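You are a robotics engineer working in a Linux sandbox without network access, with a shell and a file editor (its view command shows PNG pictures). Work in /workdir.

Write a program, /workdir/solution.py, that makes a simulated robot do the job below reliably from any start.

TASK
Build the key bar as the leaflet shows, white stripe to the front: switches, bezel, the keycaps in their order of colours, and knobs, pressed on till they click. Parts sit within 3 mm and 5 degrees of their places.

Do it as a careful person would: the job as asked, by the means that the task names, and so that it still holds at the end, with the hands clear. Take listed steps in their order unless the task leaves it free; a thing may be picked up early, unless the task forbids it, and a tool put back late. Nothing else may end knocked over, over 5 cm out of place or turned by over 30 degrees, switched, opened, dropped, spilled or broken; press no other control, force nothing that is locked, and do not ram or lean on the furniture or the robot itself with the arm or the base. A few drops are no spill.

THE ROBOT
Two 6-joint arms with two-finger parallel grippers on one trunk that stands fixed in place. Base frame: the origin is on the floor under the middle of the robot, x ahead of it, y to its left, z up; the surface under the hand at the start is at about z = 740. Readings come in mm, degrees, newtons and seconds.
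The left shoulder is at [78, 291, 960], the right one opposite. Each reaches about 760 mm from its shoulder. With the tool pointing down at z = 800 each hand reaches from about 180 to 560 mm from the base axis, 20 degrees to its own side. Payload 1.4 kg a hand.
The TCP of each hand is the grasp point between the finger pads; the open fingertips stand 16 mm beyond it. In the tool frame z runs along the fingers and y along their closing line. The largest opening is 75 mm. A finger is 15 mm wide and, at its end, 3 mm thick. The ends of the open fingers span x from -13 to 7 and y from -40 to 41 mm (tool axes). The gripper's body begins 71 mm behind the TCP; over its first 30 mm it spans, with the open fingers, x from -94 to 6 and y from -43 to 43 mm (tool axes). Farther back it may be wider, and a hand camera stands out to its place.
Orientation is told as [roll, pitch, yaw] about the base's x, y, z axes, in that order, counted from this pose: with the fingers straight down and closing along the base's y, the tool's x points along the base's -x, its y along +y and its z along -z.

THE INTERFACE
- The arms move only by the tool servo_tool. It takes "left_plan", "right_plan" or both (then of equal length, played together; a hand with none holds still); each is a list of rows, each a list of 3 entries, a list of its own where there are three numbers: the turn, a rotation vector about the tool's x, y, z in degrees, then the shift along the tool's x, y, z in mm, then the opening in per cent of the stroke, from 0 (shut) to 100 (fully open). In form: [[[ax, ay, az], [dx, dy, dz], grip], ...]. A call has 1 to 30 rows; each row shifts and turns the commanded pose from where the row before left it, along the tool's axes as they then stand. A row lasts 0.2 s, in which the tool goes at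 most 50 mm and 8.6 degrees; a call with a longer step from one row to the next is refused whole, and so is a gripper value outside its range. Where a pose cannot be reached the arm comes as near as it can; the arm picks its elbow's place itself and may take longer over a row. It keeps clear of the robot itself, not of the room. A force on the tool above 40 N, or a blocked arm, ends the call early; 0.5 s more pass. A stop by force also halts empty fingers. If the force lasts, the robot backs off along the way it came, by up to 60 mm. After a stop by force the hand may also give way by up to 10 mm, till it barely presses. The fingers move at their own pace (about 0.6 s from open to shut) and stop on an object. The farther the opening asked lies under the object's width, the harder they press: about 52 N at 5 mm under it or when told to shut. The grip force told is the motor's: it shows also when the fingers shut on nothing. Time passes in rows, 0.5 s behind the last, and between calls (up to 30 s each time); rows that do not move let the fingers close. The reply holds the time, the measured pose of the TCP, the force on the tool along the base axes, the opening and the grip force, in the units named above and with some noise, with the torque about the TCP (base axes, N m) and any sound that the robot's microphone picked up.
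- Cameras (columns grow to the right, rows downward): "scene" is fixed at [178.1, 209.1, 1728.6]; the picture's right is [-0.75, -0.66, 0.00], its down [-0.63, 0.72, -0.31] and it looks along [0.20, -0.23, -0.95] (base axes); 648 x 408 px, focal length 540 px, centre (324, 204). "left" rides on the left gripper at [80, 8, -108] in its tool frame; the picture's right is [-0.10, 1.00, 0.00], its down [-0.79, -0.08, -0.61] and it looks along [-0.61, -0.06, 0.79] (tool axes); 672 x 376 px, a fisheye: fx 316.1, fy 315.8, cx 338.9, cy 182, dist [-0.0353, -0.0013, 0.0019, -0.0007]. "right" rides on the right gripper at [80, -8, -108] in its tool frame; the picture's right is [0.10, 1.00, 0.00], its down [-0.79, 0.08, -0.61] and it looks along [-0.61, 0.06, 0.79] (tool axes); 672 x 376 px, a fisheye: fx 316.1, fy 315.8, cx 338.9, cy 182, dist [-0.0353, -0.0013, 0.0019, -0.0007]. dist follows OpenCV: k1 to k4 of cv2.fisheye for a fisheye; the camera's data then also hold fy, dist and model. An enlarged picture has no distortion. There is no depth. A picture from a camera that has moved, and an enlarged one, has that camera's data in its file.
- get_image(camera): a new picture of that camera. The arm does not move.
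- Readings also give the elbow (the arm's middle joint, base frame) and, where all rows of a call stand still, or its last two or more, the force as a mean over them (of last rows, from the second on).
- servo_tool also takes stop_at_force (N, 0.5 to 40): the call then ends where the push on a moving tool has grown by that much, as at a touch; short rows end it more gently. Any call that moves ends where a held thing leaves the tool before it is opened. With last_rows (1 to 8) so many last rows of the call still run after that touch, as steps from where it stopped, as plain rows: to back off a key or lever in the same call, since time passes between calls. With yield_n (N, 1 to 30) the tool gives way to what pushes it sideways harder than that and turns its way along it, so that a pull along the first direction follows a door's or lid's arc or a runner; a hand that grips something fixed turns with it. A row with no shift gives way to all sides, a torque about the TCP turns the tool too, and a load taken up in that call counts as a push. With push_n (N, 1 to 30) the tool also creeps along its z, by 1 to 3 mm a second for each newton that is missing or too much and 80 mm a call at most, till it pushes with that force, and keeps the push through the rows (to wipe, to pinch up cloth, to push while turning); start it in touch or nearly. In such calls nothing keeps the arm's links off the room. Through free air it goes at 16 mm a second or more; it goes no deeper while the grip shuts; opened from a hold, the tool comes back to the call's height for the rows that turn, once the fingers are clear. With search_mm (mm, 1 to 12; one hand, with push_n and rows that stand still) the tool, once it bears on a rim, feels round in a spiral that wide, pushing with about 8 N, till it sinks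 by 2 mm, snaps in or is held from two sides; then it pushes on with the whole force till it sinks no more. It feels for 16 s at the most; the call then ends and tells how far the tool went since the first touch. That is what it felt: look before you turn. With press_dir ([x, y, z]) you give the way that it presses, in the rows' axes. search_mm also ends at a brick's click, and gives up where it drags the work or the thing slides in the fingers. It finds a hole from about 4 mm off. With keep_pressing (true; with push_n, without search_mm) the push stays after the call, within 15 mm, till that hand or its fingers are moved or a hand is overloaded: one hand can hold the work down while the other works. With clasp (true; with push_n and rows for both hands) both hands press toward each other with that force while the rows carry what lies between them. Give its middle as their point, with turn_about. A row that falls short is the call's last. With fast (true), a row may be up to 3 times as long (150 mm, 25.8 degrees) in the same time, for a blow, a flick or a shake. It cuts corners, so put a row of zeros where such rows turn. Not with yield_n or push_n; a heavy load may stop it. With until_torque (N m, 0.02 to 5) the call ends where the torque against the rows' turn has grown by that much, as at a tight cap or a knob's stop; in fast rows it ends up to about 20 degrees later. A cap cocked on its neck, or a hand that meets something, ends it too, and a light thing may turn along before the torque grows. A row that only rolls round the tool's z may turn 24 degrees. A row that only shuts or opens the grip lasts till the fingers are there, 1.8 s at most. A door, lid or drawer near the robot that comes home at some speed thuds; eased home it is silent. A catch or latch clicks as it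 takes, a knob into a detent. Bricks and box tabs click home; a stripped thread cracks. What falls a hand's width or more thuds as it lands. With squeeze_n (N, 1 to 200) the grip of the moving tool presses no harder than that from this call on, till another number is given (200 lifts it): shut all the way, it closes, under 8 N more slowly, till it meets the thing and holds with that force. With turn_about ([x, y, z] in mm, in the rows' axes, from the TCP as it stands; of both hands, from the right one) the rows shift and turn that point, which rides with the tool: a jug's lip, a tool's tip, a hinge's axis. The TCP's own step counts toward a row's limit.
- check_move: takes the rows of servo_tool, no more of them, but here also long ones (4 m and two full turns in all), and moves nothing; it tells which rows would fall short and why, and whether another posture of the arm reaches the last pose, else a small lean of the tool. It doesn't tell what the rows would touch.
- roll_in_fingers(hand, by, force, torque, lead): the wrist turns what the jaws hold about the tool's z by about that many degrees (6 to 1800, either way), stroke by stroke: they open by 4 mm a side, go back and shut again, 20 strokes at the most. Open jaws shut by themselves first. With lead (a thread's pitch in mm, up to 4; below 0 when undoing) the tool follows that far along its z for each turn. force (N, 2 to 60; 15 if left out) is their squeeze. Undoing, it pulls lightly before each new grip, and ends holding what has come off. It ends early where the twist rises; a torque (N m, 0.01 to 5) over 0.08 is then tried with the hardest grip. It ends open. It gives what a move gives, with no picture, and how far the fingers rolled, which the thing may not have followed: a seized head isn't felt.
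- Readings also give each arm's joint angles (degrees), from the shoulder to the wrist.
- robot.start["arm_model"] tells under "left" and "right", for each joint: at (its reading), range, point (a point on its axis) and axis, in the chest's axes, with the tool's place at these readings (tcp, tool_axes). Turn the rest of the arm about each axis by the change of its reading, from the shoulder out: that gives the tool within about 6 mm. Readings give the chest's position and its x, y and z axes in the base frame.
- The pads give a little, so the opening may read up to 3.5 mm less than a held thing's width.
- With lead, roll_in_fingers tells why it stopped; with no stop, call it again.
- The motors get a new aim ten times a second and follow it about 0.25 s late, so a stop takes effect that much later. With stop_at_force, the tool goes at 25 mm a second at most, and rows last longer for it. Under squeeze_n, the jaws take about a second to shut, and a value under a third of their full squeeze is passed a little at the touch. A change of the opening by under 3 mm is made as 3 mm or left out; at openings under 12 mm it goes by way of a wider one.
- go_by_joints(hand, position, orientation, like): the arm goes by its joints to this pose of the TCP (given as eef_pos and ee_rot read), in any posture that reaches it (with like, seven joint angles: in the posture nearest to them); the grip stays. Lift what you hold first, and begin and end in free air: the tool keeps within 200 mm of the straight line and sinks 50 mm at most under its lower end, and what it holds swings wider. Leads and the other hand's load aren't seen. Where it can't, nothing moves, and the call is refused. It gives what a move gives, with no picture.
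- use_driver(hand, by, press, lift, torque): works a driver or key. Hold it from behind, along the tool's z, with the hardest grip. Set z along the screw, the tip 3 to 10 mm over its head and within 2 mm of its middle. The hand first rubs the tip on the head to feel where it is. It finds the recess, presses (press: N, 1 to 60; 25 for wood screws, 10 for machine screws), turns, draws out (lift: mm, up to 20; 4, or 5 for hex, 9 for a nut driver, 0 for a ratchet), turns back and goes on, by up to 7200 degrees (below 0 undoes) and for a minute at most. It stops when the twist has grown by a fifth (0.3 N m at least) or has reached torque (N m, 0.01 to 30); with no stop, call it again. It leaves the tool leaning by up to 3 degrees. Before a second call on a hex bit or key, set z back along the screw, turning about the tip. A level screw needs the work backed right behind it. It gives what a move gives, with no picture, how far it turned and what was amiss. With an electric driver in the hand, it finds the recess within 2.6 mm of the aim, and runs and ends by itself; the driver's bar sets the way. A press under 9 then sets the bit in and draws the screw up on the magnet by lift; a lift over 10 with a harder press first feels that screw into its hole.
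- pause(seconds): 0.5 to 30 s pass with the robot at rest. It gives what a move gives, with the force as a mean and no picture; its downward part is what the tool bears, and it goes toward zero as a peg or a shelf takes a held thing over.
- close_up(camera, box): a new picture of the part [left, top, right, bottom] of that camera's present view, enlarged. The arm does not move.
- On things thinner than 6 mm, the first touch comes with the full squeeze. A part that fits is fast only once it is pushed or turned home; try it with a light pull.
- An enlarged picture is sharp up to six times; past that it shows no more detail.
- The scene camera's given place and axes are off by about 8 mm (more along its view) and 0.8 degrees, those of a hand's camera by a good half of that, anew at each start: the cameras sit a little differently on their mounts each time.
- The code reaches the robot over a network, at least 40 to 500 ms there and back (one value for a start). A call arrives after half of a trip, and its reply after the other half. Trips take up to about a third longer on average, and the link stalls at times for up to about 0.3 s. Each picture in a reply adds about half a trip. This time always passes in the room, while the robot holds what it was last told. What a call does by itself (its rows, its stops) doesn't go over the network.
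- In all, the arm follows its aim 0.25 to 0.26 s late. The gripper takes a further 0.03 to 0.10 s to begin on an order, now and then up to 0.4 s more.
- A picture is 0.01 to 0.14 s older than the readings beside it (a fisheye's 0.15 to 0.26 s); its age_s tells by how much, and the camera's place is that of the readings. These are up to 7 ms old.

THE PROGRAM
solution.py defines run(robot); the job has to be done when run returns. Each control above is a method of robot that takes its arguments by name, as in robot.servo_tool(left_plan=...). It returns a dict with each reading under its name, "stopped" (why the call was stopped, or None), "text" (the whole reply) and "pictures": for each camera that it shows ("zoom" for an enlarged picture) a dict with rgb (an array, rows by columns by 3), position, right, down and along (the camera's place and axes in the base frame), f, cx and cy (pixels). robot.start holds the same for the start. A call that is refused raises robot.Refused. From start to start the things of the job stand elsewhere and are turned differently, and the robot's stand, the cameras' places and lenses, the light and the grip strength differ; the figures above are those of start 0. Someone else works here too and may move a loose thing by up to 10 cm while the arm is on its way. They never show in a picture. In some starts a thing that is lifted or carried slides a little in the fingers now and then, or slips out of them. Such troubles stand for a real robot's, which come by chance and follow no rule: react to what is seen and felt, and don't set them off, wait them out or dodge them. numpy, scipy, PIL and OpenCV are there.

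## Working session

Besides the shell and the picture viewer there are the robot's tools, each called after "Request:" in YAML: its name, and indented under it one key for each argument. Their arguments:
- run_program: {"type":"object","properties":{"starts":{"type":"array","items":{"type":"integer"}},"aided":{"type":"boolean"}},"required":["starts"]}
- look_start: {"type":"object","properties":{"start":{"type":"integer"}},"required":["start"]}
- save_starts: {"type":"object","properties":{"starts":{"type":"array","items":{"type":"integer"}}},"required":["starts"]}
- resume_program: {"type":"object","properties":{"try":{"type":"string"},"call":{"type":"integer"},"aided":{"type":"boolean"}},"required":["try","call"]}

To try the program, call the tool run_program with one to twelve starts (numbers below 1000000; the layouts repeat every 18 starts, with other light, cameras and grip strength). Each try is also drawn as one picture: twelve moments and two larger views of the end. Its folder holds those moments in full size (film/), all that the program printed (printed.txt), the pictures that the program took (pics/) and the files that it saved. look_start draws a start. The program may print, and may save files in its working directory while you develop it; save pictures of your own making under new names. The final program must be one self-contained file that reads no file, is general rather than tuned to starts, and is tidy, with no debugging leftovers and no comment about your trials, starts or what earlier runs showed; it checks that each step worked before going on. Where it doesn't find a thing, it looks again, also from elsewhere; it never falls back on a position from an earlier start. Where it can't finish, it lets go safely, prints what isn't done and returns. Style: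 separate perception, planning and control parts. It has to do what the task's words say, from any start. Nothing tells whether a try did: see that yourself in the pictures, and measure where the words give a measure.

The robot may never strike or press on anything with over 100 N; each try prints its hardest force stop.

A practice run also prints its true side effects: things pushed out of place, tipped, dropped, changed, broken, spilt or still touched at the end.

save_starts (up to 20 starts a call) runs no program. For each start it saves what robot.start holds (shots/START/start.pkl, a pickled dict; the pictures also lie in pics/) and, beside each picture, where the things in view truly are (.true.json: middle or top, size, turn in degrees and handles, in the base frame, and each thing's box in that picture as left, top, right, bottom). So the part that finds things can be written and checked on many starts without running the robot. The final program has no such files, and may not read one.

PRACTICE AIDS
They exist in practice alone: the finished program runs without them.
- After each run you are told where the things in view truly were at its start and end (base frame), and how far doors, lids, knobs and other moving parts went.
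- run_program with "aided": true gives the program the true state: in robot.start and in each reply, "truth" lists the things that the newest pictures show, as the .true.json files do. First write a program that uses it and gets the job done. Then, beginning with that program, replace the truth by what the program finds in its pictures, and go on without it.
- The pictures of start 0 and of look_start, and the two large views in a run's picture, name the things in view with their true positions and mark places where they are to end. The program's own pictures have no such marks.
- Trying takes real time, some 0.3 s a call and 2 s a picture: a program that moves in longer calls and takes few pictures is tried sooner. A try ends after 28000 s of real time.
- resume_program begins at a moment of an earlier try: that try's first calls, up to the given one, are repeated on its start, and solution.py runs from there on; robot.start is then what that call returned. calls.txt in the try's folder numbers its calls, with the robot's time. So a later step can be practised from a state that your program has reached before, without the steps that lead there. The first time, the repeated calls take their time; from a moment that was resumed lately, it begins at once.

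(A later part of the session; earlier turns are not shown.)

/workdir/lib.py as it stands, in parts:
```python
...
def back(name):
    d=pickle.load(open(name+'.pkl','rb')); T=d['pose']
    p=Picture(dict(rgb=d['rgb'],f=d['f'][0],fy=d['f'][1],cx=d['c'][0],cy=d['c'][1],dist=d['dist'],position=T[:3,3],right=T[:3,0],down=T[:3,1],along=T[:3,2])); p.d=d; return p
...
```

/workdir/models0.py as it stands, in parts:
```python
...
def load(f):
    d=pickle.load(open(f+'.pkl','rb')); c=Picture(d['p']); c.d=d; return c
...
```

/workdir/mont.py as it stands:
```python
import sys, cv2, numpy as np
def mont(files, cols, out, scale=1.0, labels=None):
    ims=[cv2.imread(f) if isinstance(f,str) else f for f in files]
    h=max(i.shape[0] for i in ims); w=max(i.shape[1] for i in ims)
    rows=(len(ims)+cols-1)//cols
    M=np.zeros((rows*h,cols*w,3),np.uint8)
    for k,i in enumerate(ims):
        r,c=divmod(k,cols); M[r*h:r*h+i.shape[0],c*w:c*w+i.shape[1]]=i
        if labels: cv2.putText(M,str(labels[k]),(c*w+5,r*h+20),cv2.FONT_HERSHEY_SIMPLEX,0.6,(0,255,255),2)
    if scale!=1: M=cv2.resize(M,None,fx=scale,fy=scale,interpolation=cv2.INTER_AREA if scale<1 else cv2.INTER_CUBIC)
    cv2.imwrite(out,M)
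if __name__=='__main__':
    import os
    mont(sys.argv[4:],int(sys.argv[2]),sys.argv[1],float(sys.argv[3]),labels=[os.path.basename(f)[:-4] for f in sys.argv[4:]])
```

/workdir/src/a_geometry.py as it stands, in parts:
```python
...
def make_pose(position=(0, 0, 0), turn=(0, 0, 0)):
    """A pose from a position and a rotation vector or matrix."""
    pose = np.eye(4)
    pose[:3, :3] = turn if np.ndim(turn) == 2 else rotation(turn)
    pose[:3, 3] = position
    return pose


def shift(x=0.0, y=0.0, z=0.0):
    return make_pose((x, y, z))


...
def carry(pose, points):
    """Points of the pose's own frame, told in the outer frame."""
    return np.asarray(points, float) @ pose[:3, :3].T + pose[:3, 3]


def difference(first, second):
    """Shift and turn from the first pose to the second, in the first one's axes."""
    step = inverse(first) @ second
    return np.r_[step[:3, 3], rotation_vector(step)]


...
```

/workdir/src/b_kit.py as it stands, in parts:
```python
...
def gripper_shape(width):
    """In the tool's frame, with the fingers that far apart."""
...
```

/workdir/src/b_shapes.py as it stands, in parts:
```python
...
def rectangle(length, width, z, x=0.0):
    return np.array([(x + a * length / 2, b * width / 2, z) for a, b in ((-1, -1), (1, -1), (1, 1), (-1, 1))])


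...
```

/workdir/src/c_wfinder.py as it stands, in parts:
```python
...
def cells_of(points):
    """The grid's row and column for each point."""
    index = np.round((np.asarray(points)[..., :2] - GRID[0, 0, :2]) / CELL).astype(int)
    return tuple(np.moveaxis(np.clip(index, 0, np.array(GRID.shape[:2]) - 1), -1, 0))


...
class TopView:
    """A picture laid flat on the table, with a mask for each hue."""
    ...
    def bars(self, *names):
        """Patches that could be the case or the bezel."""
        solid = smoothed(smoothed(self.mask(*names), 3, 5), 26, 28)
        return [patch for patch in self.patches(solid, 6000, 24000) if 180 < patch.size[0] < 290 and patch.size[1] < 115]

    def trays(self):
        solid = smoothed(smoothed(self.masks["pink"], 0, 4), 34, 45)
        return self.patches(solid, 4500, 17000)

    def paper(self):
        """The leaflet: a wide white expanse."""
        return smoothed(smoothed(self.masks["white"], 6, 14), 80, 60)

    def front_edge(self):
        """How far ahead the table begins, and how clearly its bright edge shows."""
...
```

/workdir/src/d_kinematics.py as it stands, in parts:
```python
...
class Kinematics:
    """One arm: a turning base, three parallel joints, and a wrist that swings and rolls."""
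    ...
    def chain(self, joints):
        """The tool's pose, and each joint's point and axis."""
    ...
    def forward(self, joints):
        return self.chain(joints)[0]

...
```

```bash
cd /workdir; cat > t12.py <<'E'
exec(open('lib.py').read())
import glob
from scipy.optimize import least_squares
st=pickle.load(open('shots/0/start.pkl','rb')); KS={s:Kinematics(st,s) for s in('left','right')}
def true_tool(K,q,x,model):
    T,Pt,A=K.chain(q); d=x[:6].copy()
    if 'f' in model:
        c=carry(T,(-44,0,-120)); d[1:4]+=x[6:9]*np.cross(A,c-Pt)[1:4,2]/-300
    T=K.forward(q+d)
    if 't' in model: T=T@make_pose(x[9:12],x[12:15])
    if 'b' in model: T=make_pose(K.base+x[15:18],(*x[18:20],0))@shift(*-K.base)@T
    return T
prior=np.r_[[2]*6,[1]*3,[2]*3,[2]*3,[3]*3,[1]*2]
for d in sorted(glob.glob('runs/01[78]*')):
    out=pickle.load(open(d+'/out.pkl','rb'))
    for side,K in KS.items():
        O=[o for o in out if o['side']==side and o['support']>(0.9,0.74)[o['k']]]
        for model in ('','f','t','b','ftb'):
            def res(x,raw=False):
                R=[difference(o['true'],true_tool(K,o['q'],x,model)@o['seen']) for o in O]
                if raw: return np.array(R)
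                return np.r_[np.concatenate([r/np.hypot(o['spread']*.7,[.8,.8,.8,.3,.2,.3]) for r,o in zip(R,O)]),x/prior]
            r=least_squares(res,np.zeros(20),loss='soft_l1'); R=res(r.x,True)
            print(d[5:],side,len(O),f'{model:3}','cost',round(r.cost),'rms',np.sqrt((R**2).mean(0)).round(1),'x',r.x[np.abs(r.x)>1e-4].round(1))
E
python3 t12.py | sed 's/  */ /g'
```

```text
017_start5 left 13 cost 45 rms [2. 2.1 1.7 0.5 0.3 0.4] x [ 0.8 -1.2 1.3 -1.8 0.4 -2.9]
017_start5 left 13 f cost 42 rms [2. 1.9 1.5 0.5 0.3 0.4] x [ 0.8 -2.6 1.9 -1.9 0.4 -2.9 0.9 -0.5 0.2]
017_start5 left 13 t cost 33 rms [1.8 1.4 1.6 0.3 0.4 0.4] x [ 0.8 -0.8 0.5 -1.2 -0.2 -2.2 1.2 1.4 0.1 -0.6 -0.5 0.7]
017_start5 left 13 b cost 26 rms [1.7 1.4 1.5 0.4 0.2 0.4] x [-0.1 0.7 -0.1 -2. 0. -3.6 -9.2 -4.4 2.4 -0.1 -0.7]
017_start5 left 13 ftb cost 19 rms [1.6 0.9 1.4 0.2 0.3 0.4] x [ 0. -0.2 -0.3 -1.7 -0.3 -2.7 0.4 0.2 0.6 -0.5 1.3 -0.8 -0.4 -0.1 0.8 -7.3 -3.7 -0.3 -0.1 -0.6]
017_start5 right 11 cost 40 rms [2.6 2.1 1.5 0.5 0.3 0.2] x [ 0.7 0.3 -0.6 0.4 2.9 1.7]
017_start5 right 11 f cost 36 rms [2.3 1.6 1.7 0.4 0.3 0.2] x [ 0.7 -0.1 -0.5 0.2 3. 1.8 0.2 0.1 2.8]
017_start5 right 11 t cost 38 rms [2.4 1.8 1.3 0.5 0.4 0.2] x [ 0.7 0.7 -0.6 0.2 3. 1.1 0.4 0.5 -2.6 -0.1 -0.1 0.6]
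017_start5 right 11 b cost 28 rms [1.8 2. 0.9 0.3 0.3 0.2] x [ 0.6 1.1 0.4 -0.2 2.8 1.6 1.1 2.4 0.5 0.2 -1.3]
017_start5 right 11 ftb cost 21 rms [1.2 1.4 1.1 0.3 0.2 0.2] x [ 0.8 0.4 0.3 0. 2.7 1. 0.2 0.2 2.7 0.4 0.1 -0.4 0.1 -0.2 0.9 3.6 1.6 -1.9 0.1 -1.2]
018_start0 left 15 cost 80 rms [2.4 2. 2.5 0.7 0.5 0.3] x [ 1.1 -2.1 2.8 -3.5 1.5 1.8]
018_start0 left 15 f cost 68 rms [2.1 1.7 1.8 0.6 0.4 0.4] x [ 1.2 -4.5 3.2 -3.7 1.6 1.8 1.6 -0.2 1.3]
018_start0 left 15 t cost 73 rms [1.8 1.9 2.1 0.7 0.5 0.3] x [ 0.8 -1.4 3. -4.1 1.2 1.5 -0.2 -2.3 -5.5 -0.4 -0.2 -0. ]
018_start0 left 15 b cost 40 rms [1.2 1.3 0.8 0.5 0.3 0.3] x [ 0.2 1.1 1. -4. 1.1 1. -11.4 -2.8 5.6 0. -1.4]
018_start0 left 15 ftb cost 29 rms [0.8 0.9 0.7 0.5 0.2 0.3] x [ 0.1 -0.6 1.3 -4. 1.2 0.8 0.6 0.2 1.8 -0.8 -1.1 -1.6 0.1 0.1 -0. -10. -2.8 2.1 0.2 -1.2]
018_start0 right 14 cost 89 rms [2.9 3.7 3.7 0.9 0.5 0.4] x [-0.4 1.1 -1.5 2.1 0.4 -4.9]
018_start0 right 14 f cost 84 rms [3.2 2.9 3.4 0.9 0.5 0.3] x [-0.4 1.8 -1.4 1.8 0.3 -4.9 -0.4 -0.4 4.9]
018_start0 right 14 t cost 79 rms [3.3 2.7 3. 0.9 0.4 0.4] x [-0.4 0.7 -0.3 0.7 0.6 -3.8 -1.8 -1.3 -2.2 -0.7 0.3 -1.1]
018_start0 right 14 b cost 70 rms [4. 2. 2.8 0.9 0.4 0.3] x [ 0.3 0.7 0.6 1. -0.3 -4.3 10.1 -0.3 2.1 -0.2 -1. ]
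018_start0 right 14 ftb cost 66 rms [3.9 1.8 2.9 0.9 0.4 0.3] x [ 0.2 0.8 -0.4 0.8 -0.1 -2.9 -0.1 1.2 2. -1.2 -0.6 -1.3 -0.1 0.2 -1.5 9.4 -0.3 0.4 0. -0.9]
018_start9 left 4 cost 15 rms [2.9 2.4 1.9 0.3 0.3 0.4] x [-1.4 2. -3. 3.5 -2.8 0. ]
018_start9 left 4 f cost 15 rms [2.9 2.4 1.9 0.3 0.3 0.4] x [-1.4 1.5 -2.7 3.5 -2.8 -0. 0.3 -0.4 0.1]
018_start9 left 4 t cost 13 rms [3.8 1.6 1.9 0.2 0.3 0.3] x [-1.2 1.1 -1.1 2.2 -2.8 -0.1 -3.9 0.2 -1. -0.1 0.4 -0.1]
018_start9 left 4 b cost 9 rms [1.9 1.1 1. 0.2 0.1 0.3] x [-1.2 1.4 0.3 2. -2.7 0.1 8.4 0.3 2. -0.3 -1.1]
018_start9 left 4 ftb cost 7 rms [1.7 0.7 0.5 0.2 0.1 0.2] x [-1.3 1.1 0.5 1.4 -2.8 -0.4 0.2 0.2 0.1 -0.2 1. -0.7 -0. 0.5 -0.3 8.6 -0.4 1.1 -0.2 -1.4]
018_start9 right 12 cost 38 rms [2.2 1.9 1.4 0.3 0.5 0.4] x [ 0.2 0.1 -0.7 0.9 0.9 0.3]
018_start9 right 12 f cost 38 rms [2.2 1.9 1.3 0.3 0.5 0.4] x [ 0.2 -0.1 -1. 0.9 0.9 0.3 0.2 0.4 0.3]
018_start9 right 12 t cost 35 rms [2.1 2.2 1.4 0.2 0.4 0.4] x [ 0.2 0.4 -1.1 1.2 0.8 0.3 0.5 0.3 -0.4 0.3 -0.1 0.1]
018_start9 right 12 b cost 27 rms [1.9 1.4 1. 0.2 0.3 0.4] x [-0.1 1. 0.5 0.1 0.8 -0. 2.3 3.6 1.4 0.2 -1.3]
018_start9 right 12 ftb cost 24 rms [1.7 1.5 0.8 0.2 0.2 0.4] x [-0.1 0.1 0.1 0.3 0.7 0.1 0.6 0.3 0.3 0.7 0.4 -0.9 0.1 -0.2 -0.1 3.2 3.4 1.2 0. -1.1]
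```

```bash
cd /workdir; cat > t13.py <<'E'
exec(open('lib.py').read())
import glob
from scipy.optimize import least_squares
st=pickle.load(open('shots/0/start.pkl','rb')); KS={s:Kinematics(st,s) for s in('left','right')}
def tool(o,x):
    K=KS[o['side']]; x=x[:11] if o['side']=='left' else x[11:22]
    return make_pose(K.base+x[6:9],(*x[9:11],0))@shift(*-K.base)@K.forward(o['q']+x[:6])
prior=np.tile(np.r_[1,1.5,1.5,2.5,2.5,2.5,7,4,3,.4,.4],2); mean=np.tile(np.r_[[0]*8,2,0,-1.1],2)
for d in sorted(glob.glob('runs/01[78]*')):
    out=[o for o in pickle.load(open(d+'/out.pkl','rb')) if o['support']>(0.9,0.74)[o['k']]]
    for name,use in (('survey',lambda o:o['i']<4),('+2low',lambda o:o['i']<6),('all',lambda o:True)):
        O=[o for o in out if use(o)]
        def mark(o,x): m=x[22+3*o['k']:25+3*o['k']]; return o['true']@make_pose((m[0],m[1],0),(0,0,m[2]))
        def res(x): return np.r_[np.concatenate([difference(mark(o,x),tool(o,x)@o['seen'])/np.hypot(o['spread']*.7,[.8,.8,.8,.3,.2,.3]) for o in O]),(x[:22]-mean)/prior,x[22:]/100]
        r=least_squares(res,np.zeros(28),loss='soft_l1')
        for side in KS:
            R=np.array([difference(mark(o,r.x),tool(o,r.x)@o['seen']) for o in out if o['i']>=4 and o['side']==side and o['k']==0])
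            if len(R): print(d[5:],name,side,sum(o['side']==side for o in O),'low mean',R.mean(0).round(1),'sd',R.std(0).round(1),'case off',r.x[22:25].round(1))
E
python3 t13.py | sed 's/  */ /g'
cat > t14.py <<'E'
exec(open('lib.py').read())
from mont import mont
import glob
COL=dict(mat=(120,170,190),red=(0,0,255),orange=(0,140,255),yellow=(0,255,255),green=(0,160,0),blue=(255,0,0),brown=(20,60,130),pink=(200,130,255),grey=(120,120,120),mint=(150,220,150),teal=(180,180,0),dark=(30,30,30),white=(255,255,255))
def paint(v):
    im=np.zeros(GRID.shape,np.uint8); im[:]=(70,0,70)
    for k,m in v.masks.items(): im[m]=COL[k]
    return im
def rect(im,p,c): cv2.polylines(im,[np.array(cells_of(carry(p.pose,rectangle(*p.size,0))))[::-1].T.astype(np.int32)],True,c,1)
if __name__=='__main__':
  ims=[];lab=[]
  for d,n in [('017_start5','left0'),('017_start5','left2'),('017_start5','right1'),('017_start5','right3'),('018_start9','left1'),('018_start9','left2'),('018_start9','right1'),('018_start0','right0')]:
    p=back(f'runs/{d}/{n}'); t=time.time(); v=TopView(p,[(gripper_shape(p.d['width']),p.d['tool'])]); t=time.time()-t; im=paint(v)
    for q in v.bars('grey'): rect(im,q,(0,255,0))
    for q in v.bars('brown'): rect(im,q,(0,255,255))
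    for q in v.trays(): rect(im,q,(255,0,0))
    im[v.paper()&(np.indices(v.seen.shape).sum(0)%6==0)]=(0,0,255)
    s,x,k=v.front_edge(); print(d,n,round(t,2),round(s,3),x,round(k,3)); a=np.array(cells_of([[x-500*k,-500],[x+500*k,500]]))[::-1].T; cv2.line(im,tuple(a[0].tolist()),tuple(a[1].tolist()),(0,0,255))
    ims.append(im[::-1,::-1].copy()); lab.append(d+n)
  mont(ims,2,'view/a.png',0.8,lab)
E
python3 t14.py
```

```text
017_start5 survey left 5 low mean [ 1. 2. 0.5 0.2 -0.1 -0.1] sd [1.3 0.9 0.4 0.2 0.1 0.1] case off [ 1.7 4.3 -0.5]
017_start5 survey right 4 low mean [-0.7 1.1 1.1 -0. -0.1 -0.1] sd [1.1 1.8 0.9 0.3 0.3 0.1] case off [ 1.7 4.3 -0.5]
017_start5 +2low left 6 low mean [ 1. 0.1 0.3 0.2 -0.1 -0.1] sd [1.3 0.8 0.4 0.2 0.1 0.1] case off [ 2.6 4.5 -0.5]
017_start5 +2low right 7 low mean [ 0.1 1.2 0.6 -0.1 -0.1 -0.1] sd [1.1 1.5 0.6 0.2 0.3 0.1] case off [ 2.6 4.5 -0.5]
017_start5 all left 13 low mean [ 0.3 0.2 0.2 0.1 -0. -0. ] sd [1.4 0.8 0.2 0.2 0.1 0.1] case off [ 2.9 5.5 -0.6]
017_start5 all right 11 low mean [ 0.1 0. 0.6 -0.1 -0.1 -0.1] sd [1.2 1.5 0.7 0.2 0.3 0.1] case off [ 2.9 5.5 -0.6]
018_start0 survey left 5 low mean [ 2.2 2.3 0.2 -0.2 0. 0.1] sd [1.5 1.7 1.1 0.7 0.2 0.3] case off [ 1.8 -1.9 -1.2]
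018_start0 survey right 4 low mean [-1.4 1.4 -1.1 0.4 0.4 0.4] sd [1.7 0.7 0.8 0.3 0. 0.2] case off [ 1.8 -1.9 -1.2]
018_start0 +2low left 8 low mean [ 1.2 0.9 0.6 -0.2 -0.1 0. ] sd [1.4 1.8 1. 0.7 0.2 0.3] case off [ 3.1 -1.8 -0.9]
018_start0 +2low right 8 low mean [-0.4 -0.2 -0.1 0.4 0.1 0.1] sd [1.1 0.9 0.6 0.2 0. 0.2] case off [ 3.1 -1.8 -0.9]
018_start0 all left 15 low mean [ 0.3 0.9 0. -0. 0. 0.1] sd [1.2 1.6 1.1 0.7 0.2 0.3] case off [ 3.2 -1.6 -0.8]
018_start0 all right 14 low mean [ 0.2 -0.1 0.1 0.3 0. 0.1] sd [0.8 0.8 0.6 0.2 0. 0.2] case off [ 3.2 -1.6 -0.8]
018_start9 survey right 3 low mean [-1. -1.4 0.9 -0.2 -0.1 -0.1] sd [1.6 0.5 0.6 0.1 0.3 0.3] case off [-1.6 7.1 0.7]
018_start9 +2low right 6 low mean [-0.3 -0.1 0.9 -0.1 -0.2 0.1] sd [1.6 0.5 0.7 0.1 0.3 0.3] case off [-2.5 7.8 0.5]
018_start9 all right 12 low mean [-0.4 -0. 0.3 -0.1 -0.1 0. ] sd [1.5 0.5 0.6 0.1 0.3 0.3] case off [-3. 7.2 0.6]
017_start5 left0 0.3 0.197 344.0 -0.052
017_start5 left2 0.21 0.059 348.5 -0.061
017_start5 right1 0.19 0.0 437.0 -0.079
017_start5 right3 0.21 0.088 335.0 -0.044
018_start9 left1 0.19 0.0 449.0 -0.026
018_start9 left2 0.26 0.098 365.0 0.026
018_start9 right1 0.2 0.0 447.5 -0.044
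018_start0 right0 0.19 0.154 269.0 0.07
```

View /workdir/view/a.png

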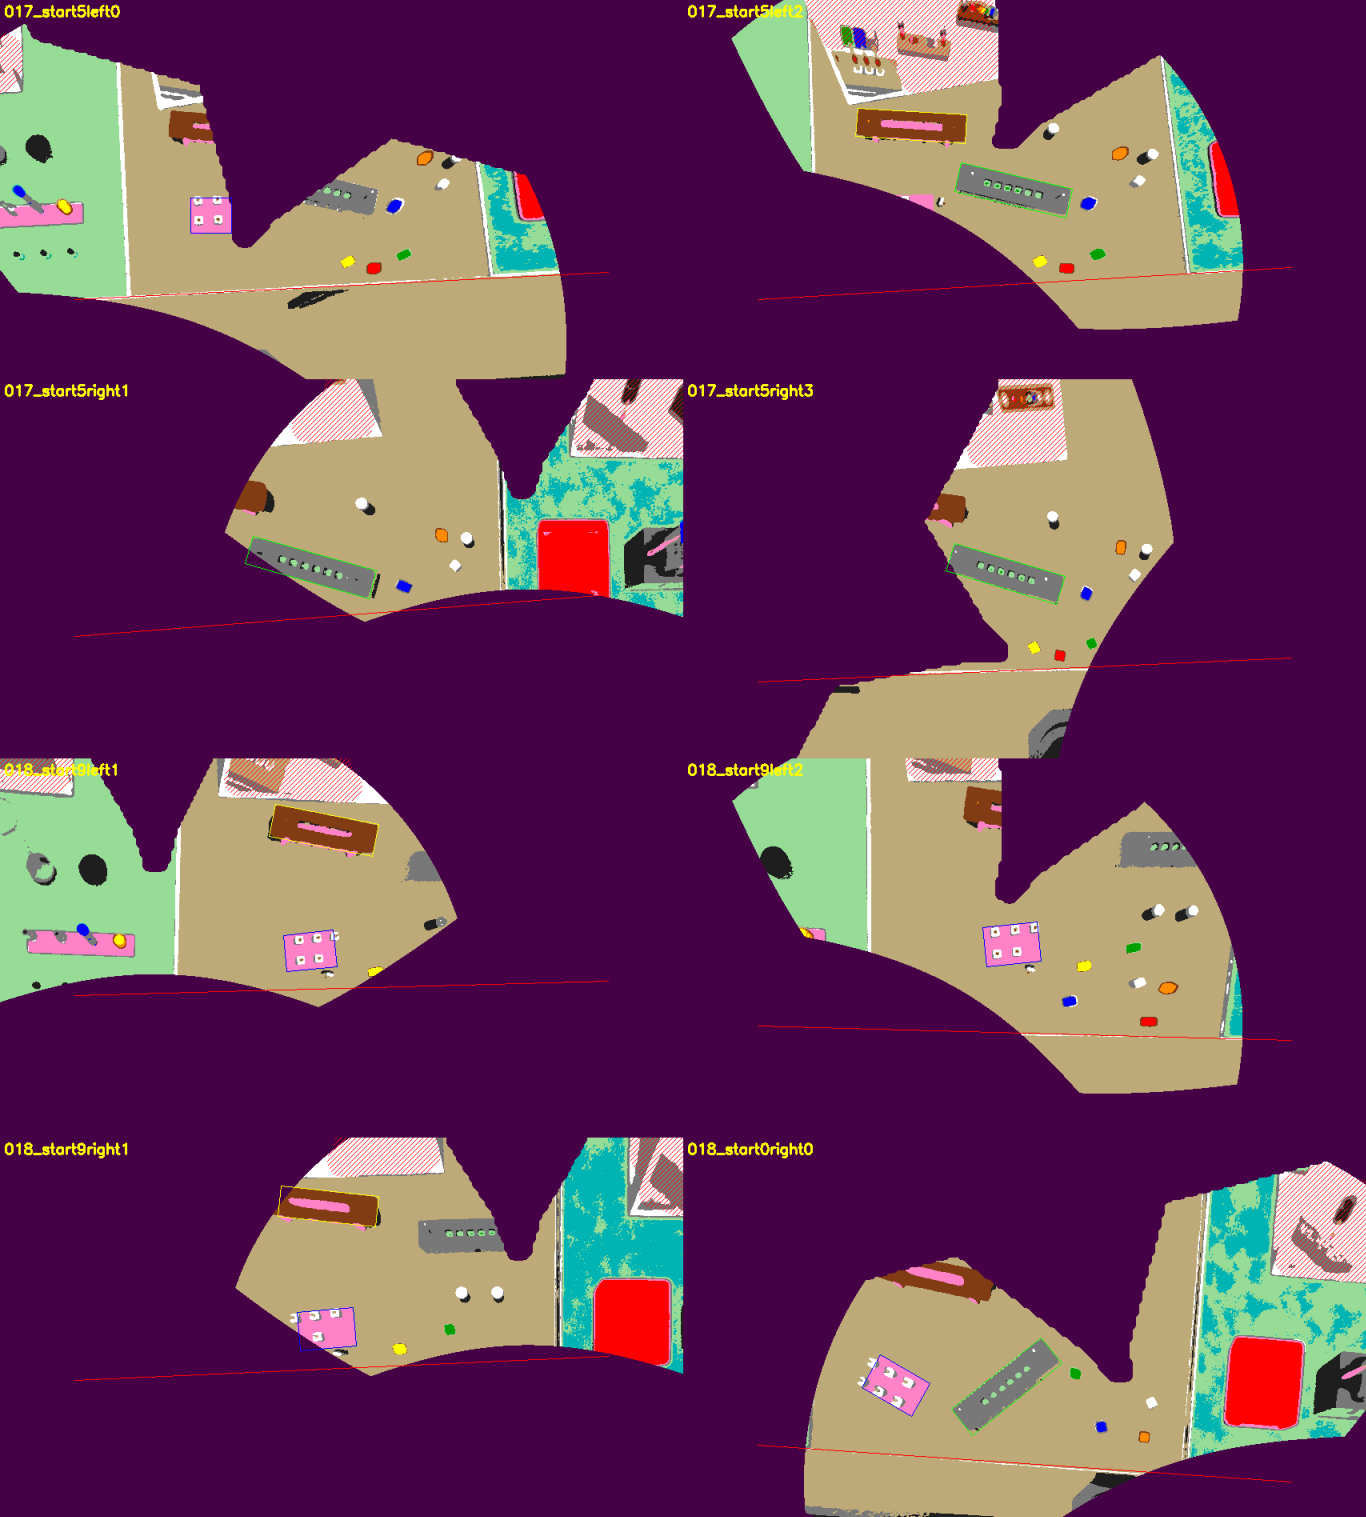

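```bash
cd /workdir; ls; ls src; wc -l src/*.py lib.py
```

```text
__pycache__
dev.py
exp_pick.py
fit0.py
kin.py
lib.py
models0.py
mont.py
pics
runs
shots
solution.py
src
start0
state.pkl
sysid.pkl
t1.py
t10.py
t11.py
t12.py
t13.py
t14.py
t2.py
t3.py
t4.py
t5.py
t6.py
t7.py
t8.py
t9.py
view
a_geometry.py
b_kit.py
b_shapes.py
c_vision.py
c_wfinder.py
d_kinematics.py
e_control.py
   81 src/a_geometry.py
   68 src/b_kit.py
   68 src/b_shapes.py
  234 src/c_vision.py
  120 src/c_wfinder.py
   98 src/d_kinematics.py
  167 src/e_control.py
   44 lib.py
  880 total
```

```bash
cd /workdir; cat lib.py src/a_geometry.py src/b_shapes.py src/b_kit.py
```

```text
import pickle, sys, time
for _f in sorted(f[:-3] for f in __import__('os').listdir('/workdir/src') if f.endswith('.py')):
    exec(compile(open(f'/workdir/src/{_f}.py').read(),_f,'exec'))
np.set_printoptions(precision=2,suppress=True,linewidth=170)
_log=None
def log(*a):
    global _log
    if _log is None: _log=open('log.txt','a')
    print(*a,file=_log,flush=True)
def draw(pic,items,k=1,bl=()):
    im=cv2.resize(pic.rgb[...,::-1],None,fx=k,fy=k,interpolation=cv2.INTER_CUBIC)
    for shape,pose in items:
        e=visible_edges(pic,shape,pose,bl,most=250)
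        if not len(e): continue
        for p in e.in_picture(pic,pose)[0]*k: cv2.circle(im,(int(p[0]*16-8),int(p[1]*16-8)),14,(255,0,255),-1,cv2.LINE_AA,4)
    return im
def show(name,pic,items=(),bl=()): cv2.imwrite(name+'.png',draw(pic,items,bl=bl))
def P(T): return f'{T[:3,3]} yaw {heading(T):.1f} up {np.degrees(T[:2,2]*np.sign(T[2,2]))}'
def extra(r): return [l for l in r['text'].split('\n') if l and not l.startswith(('left_','right_','chest','time_s','left joints allow','right joints allow'))]
def down(p,yaw,tilt=0): return make_pose(p,(0,0,yaw))@POINTING_DOWN@turn(y=-tilt)
def keep(name,p,**k): pickle.dump(dict(rgb=p.rgb,f=p.focal,c=p.centre,dist=p.distortion,pose=p.pose,**k),open(name+'.pkl','wb'))
def back(name):
    d=pickle.load(open(name+'.pkl','rb')); T=d['pose']
    p=Picture(dict(rgb=d['rgb'],f=d['f'][0],fy=d['f'][1],cx=d['c'][0],cy=d['c'][1],dist=d['dist'],position=T[:3,3],right=T[:3,0],down=T[:3,1],along=T[:3,2])); p.d=d; return p
def truth(start):
    import json,glob
    out=[]
    for f in sorted(glob.glob(f'/workdir/shots/{start}/pics/*.true.json')):
        d=json.load(open(f)); d=d if isinstance(d,list) else d['things']
        for t in d:
            if not any(t['name']==o['name'] and t['centre']==o['centre'] for o in out): out.append(t)
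    return out
def true_pose(t):
    z=dict(case=760,bezel=753,switch=752,keycap=740,knob=740)[t['name'].split()[-1]]
    return make_pose((*t['centre'][:2],z),(0,0,t['yaw']))

_call=Link.call
def _logged(self,name,**a):
    r=_call(self,name,**a)
    if name=='servo_tool':
        side='left' if 'left_plan' in a else 'right'
        log(f"  {r['time_s']:.1f} {side[0]} n{len(a[side+'_plan'])}",np.array(r[side+'_eef_pos']),'F',np.array(r.get(side+'_mean force',r[side+'_force'])).round(0),'w',r[side+'_gripper_width'],extra(r) or '')
    return r
Link.call=_logged
import itertools
from dataclasses import dataclass, field

import cv2
import numpy as np
from scipy.spatial import ConvexHull
from scipy.spatial.transform import Rotation

# ======================================================================================
# Geometry (mm and degrees; a pose is a 4 x 4 matrix)
# ======================================================================================

UP = np.array([0.0, 0.0, 1.0])
POINTING_DOWN = np.diag([-1.0, 1.0, -1.0, 1.0])


def rotation(vector):
    """The rotation matrix of a rotation vector."""
    return cv2.Rodrigues(np.radians(np.asarray(vector, float)))[0]


def rotation_vector(matrix):
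    return Rotation.from_matrix(matrix[:3, :3]).as_rotvec(degrees=True)


def make_pose(position=(0, 0, 0), turn=(0, 0, 0)):
    """A pose from a position and a rotation vector or matrix."""
    pose = np.eye(4)
    pose[:3, :3] = turn if np.ndim(turn) == 2 else rotation(turn)
    pose[:3, 3] = position
    return pose


def shift(x=0.0, y=0.0, z=0.0):
    return make_pose((x, y, z))


def turn(x=0.0, y=0.0, z=0.0):
    return make_pose(turn=(x, y, z))


def inverse(pose):
    return make_pose(-pose[:3, :3].T @ pose[:3, 3], pose[:3, :3].T)


def carry(pose, points):
    """Points of the pose's own frame, told in the outer frame."""
    return np.asarray(points, float) @ pose[:3, :3].T + pose[:3, 3]


def difference(first, second):
    """Shift and turn from the first pose to the second, in the first one's axes."""
    step = inverse(first) @ second
    return np.r_[step[:3, 3], rotation_vector(step)]


def nudged(pose, step):
    return pose @ make_pose(step[:3], step[3:])


def between(first, second, share):
    """The pose that lies this share of the way from the first to the second."""
    return nudged(first, difference(first, second) * share)


def heading(pose):
    return float(np.degrees(np.arctan2(pose[1, 0], pose[0, 0])))


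def angle_between(first, second):
    cosine = np.dot(first, second) / (np.linalg.norm(first) * np.linalg.norm(second))
    return float(np.degrees(np.arccos(np.clip(cosine, -1, 1))))


def wrapped(angle, period=360.0):
    return (angle + period / 2) % period - period / 2


def norm(vector):
    return float(np.linalg.norm(vector))


# ======================================================================================
# The kit: shapes of the parts and of the gripper
# ======================================================================================

class Shape:
    """Edges to look for, each with a cue (the change of Lab colour from inside to outside),
    and convex solids that hide what lies behind them."""

    def __init__(self):
        self.lines, self.bodies, self.solids = [], [], []

    def add_line(self, points, cue, closed=True, facing=None):
        """A line of fixed edges; with facing, it shows only from that side."""
        points = np.asarray(points, float)
        starts, ends = (points, np.roll(points, -1, 0)) if closed else (points[:-1], points[1:])
        self.lines.append((starts, ends, unit(cue), facing))
        return self

    def add_body(self, vertices, cue=None, solid=True):
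        """A convex body; with a cue, its outline against the background is looked for."""
        vertices = np.vstack(vertices)
        if cue is not None:
            self.bodies.append((vertices, unit(cue)))
        if solid:
            self.solids.append(np.unique(ConvexHull(vertices).equations.round(3), axis=0))
        return self

    def add_shape(self, other, pose):
        axes = pose[:3, :3]
        self.lines += [(carry(pose, starts), carry(pose, ends), cue, None if facing is None else axes @ facing)
                       for starts, ends, cue, facing in other.lines]
        self.bodies += [(carry(pose, vertices), cue) for vertices, cue in other.bodies]
        self.solids += [planes @ inverse(pose) for planes in other.solids]
        return self

    def edges_seen_from(self, eye):
        edges = [(starts, ends, cue) for starts, ends, cue, facing in self.lines
                 if facing is None or (eye - starts[0]) @ facing > 0]
        for vertices, cue in self.bodies:
            along = unit(vertices.mean(0) - eye)
            right = unit(np.cross(along, np.eye(3)[np.argmin(np.abs(along))]))
            local = (vertices - eye) @ np.array([right, np.cross(along, right), along]).T
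            flat = (1000 * local[:, :2] / np.maximum(local[:, 2:], 1.0)).astype(np.float32)
            outline = vertices[cv2.convexHull(flat, clockwise=True, returnPoints=False)[:, 0]]
            edges.append((outline, np.roll(outline, -1, 0), cue))
        return (np.vstack([starts for starts, _, _ in edges]), np.vstack([ends for _, ends, _ in edges]),
                np.vstack([np.tile(cue, (len(starts), 1)) for starts, _, cue in edges]))


def unit(vector):
    return np.asarray(vector, float) / max(norm(vector), 1e-12)


def rectangle(length, width, z, x=0.0):
    return np.array([(x + a * length / 2, b * width / 2, z) for a, b in ((-1, -1), (1, -1), (1, 1), (-1, 1))])


def circle(radius, z, x=0.0, count=20):
    angles = np.arange(count) * 2 * np.pi / count
    return np.c_[x + radius * np.cos(angles), radius * np.sin(angles), np.full(count, z)]


def rounded_square(width, radius, z):
    angles = np.radians([quarter + angle for quarter in (0, 90, 180, 270) for angle in (0.01, 30, 60, 89.99)])
    arcs = np.c_[np.cos(angles), np.sin(angles)]
    return np.c_[np.sign(arcs) * (width / 2 - radius) + radius * arcs, np.full(len(arcs), z)]



ANY_CHANGE = (0, 0, 0)
COLOURS = ("red", "orange", "yellow", "green", "blue", "white")
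CAP_CUES = dict(red=(0.1, -1, -0.4), orange=(0, -0.7, -0.7), yellow=(-0.1, 0, -1),
                green=(0.1, 1, -0.3), blue=(0.1, -0.2, 1), white=(-0.35, 0.3, 1))
SOCKETS = (np.arange(6) - 2.5) * 19.05
SHAFTS = (-80.0, 80.0)
BAR_LENGTH, BAR_WIDTH, CASE_HEIGHT, BEZEL_THICKNESS = 204.0, 48.0, 20.0, 6.0


def case_shape():
    """Origin: the middle of the top; the stripe is on the side at -y."""
    shape = Shape().add_line(rectangle(BAR_LENGTH, BAR_WIDTH, 0), (0, 0, 1))
    for x in SOCKETS:
        shape.add_line(rectangle(14.33, 14.33, 0, x), (0.7, 0.6, -0.4))
    for x in SHAFTS:
        shape.add_body([circle(2.96, 0, x), circle(2.96, 16.2, x), circle(2.16, 17, x)], ANY_CHANGE)
    return shape


def bezel_shape():
    """Origin: the middle of the underside."""
    slab = [rectangle(BAR_LENGTH, BAR_WIDTH, z) for z in (0, BEZEL_THICKNESS)]
    shape = Shape().add_body(slab, (0.3, -1, -0.2), solid=False)
    shape.add_line(rectangle(117.2, 20.5, BEZEL_THICKNESS), ANY_CHANGE)
    for x in SHAFTS:
        shape.add_line(circle(3.4, BEZEL_THICKNESS, x), (0.8, 0.3, 0.4))
    return shape


def switch_shape(with_base=False):
    """Origin: the middle of the flange's underside."""
    housing = [rounded_square(*level) for level in
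               ((14.55, 0.86, 1.45), (14.55, 0.86, 5.65), (14.15, 0.66, 6.15), (13.15, 0.26, 6.35))]
    shape = Shape().add_body(housing, (-0.7, 0.4, 0.5))
    shape.add_body([rectangle(15.55, 15.55, z) for z in (0, 1.45)], (1, 0, 0))
    shape.add_line(rectangle(6.45, 6.45, 6.45), (0.7, -0.5, -0.5), facing=UP)
    shape.add_body([rectangle(*arm, z) for arm in ((4, 1.2), (1.2, 4)) for z in (6.35, 10)])
    if with_base:
        shape.add_body([rectangle(13.9, 13.9, z) for z in (-5, 0)], (1, 0, 0))
    return shape


def cap_shape(colour):
    """Origin: the middle of the underside."""
    levels = ((18, 1.47, 0), (17.8, 1.47, 5), (17.04, 1.43, 9), (15.6, 1.4, 12), (14.07, 1.0, 12.85))
    return Shape().add_body([rounded_square(*level) for level in levels], CAP_CUES[colour])


def knob_shape():
    """Origin: the middle of the underside."""
    shape = Shape().add_body([circle(10.9, z, count=40) for z in (0, 15.95)], (1, 0, 0.3))
    return shape.add_line(circle(10.4, 16.5, count=40), (-1, 0, 0), facing=UP)


def gripper_shape(width):
    """In the tool's frame, with the fingers that far apart."""
    outline = [(-36.1, 0, -20), (-4, 0, 16), (7, 0, 16), (7, 2.4, 16.25), (7, 3, 15), (7, 7.65, -11), (7, 15.6, -30)]
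    waist = [(7, 0, -11), (7, 7.65, -11), (-28, 0, -11), (-28, 7.65, -11)]
    tip = [(-4, 0, 16), (7, 0, 16), (7, 3, 16), (-4, 3, 16)]
    root = [(7, 0, -56), (7, 27, -56), (-85, 0, -45), (-85, 27, -56)]
    shape = Shape().add_body([rectangle(105, 150, z, -45) for z in (-56, -140)])
    for side in (-1, 1):
        edge, lower, upper = ((np.array(points) + (0, width / 2, 0)) * (1, side, 1)
                              for points in (outline, tip + waist, waist + root))
        shape.add_line(edge[::-side], (1, 0, 0), closed=False).add_body([lower]).add_body([upper])
    return shape
```

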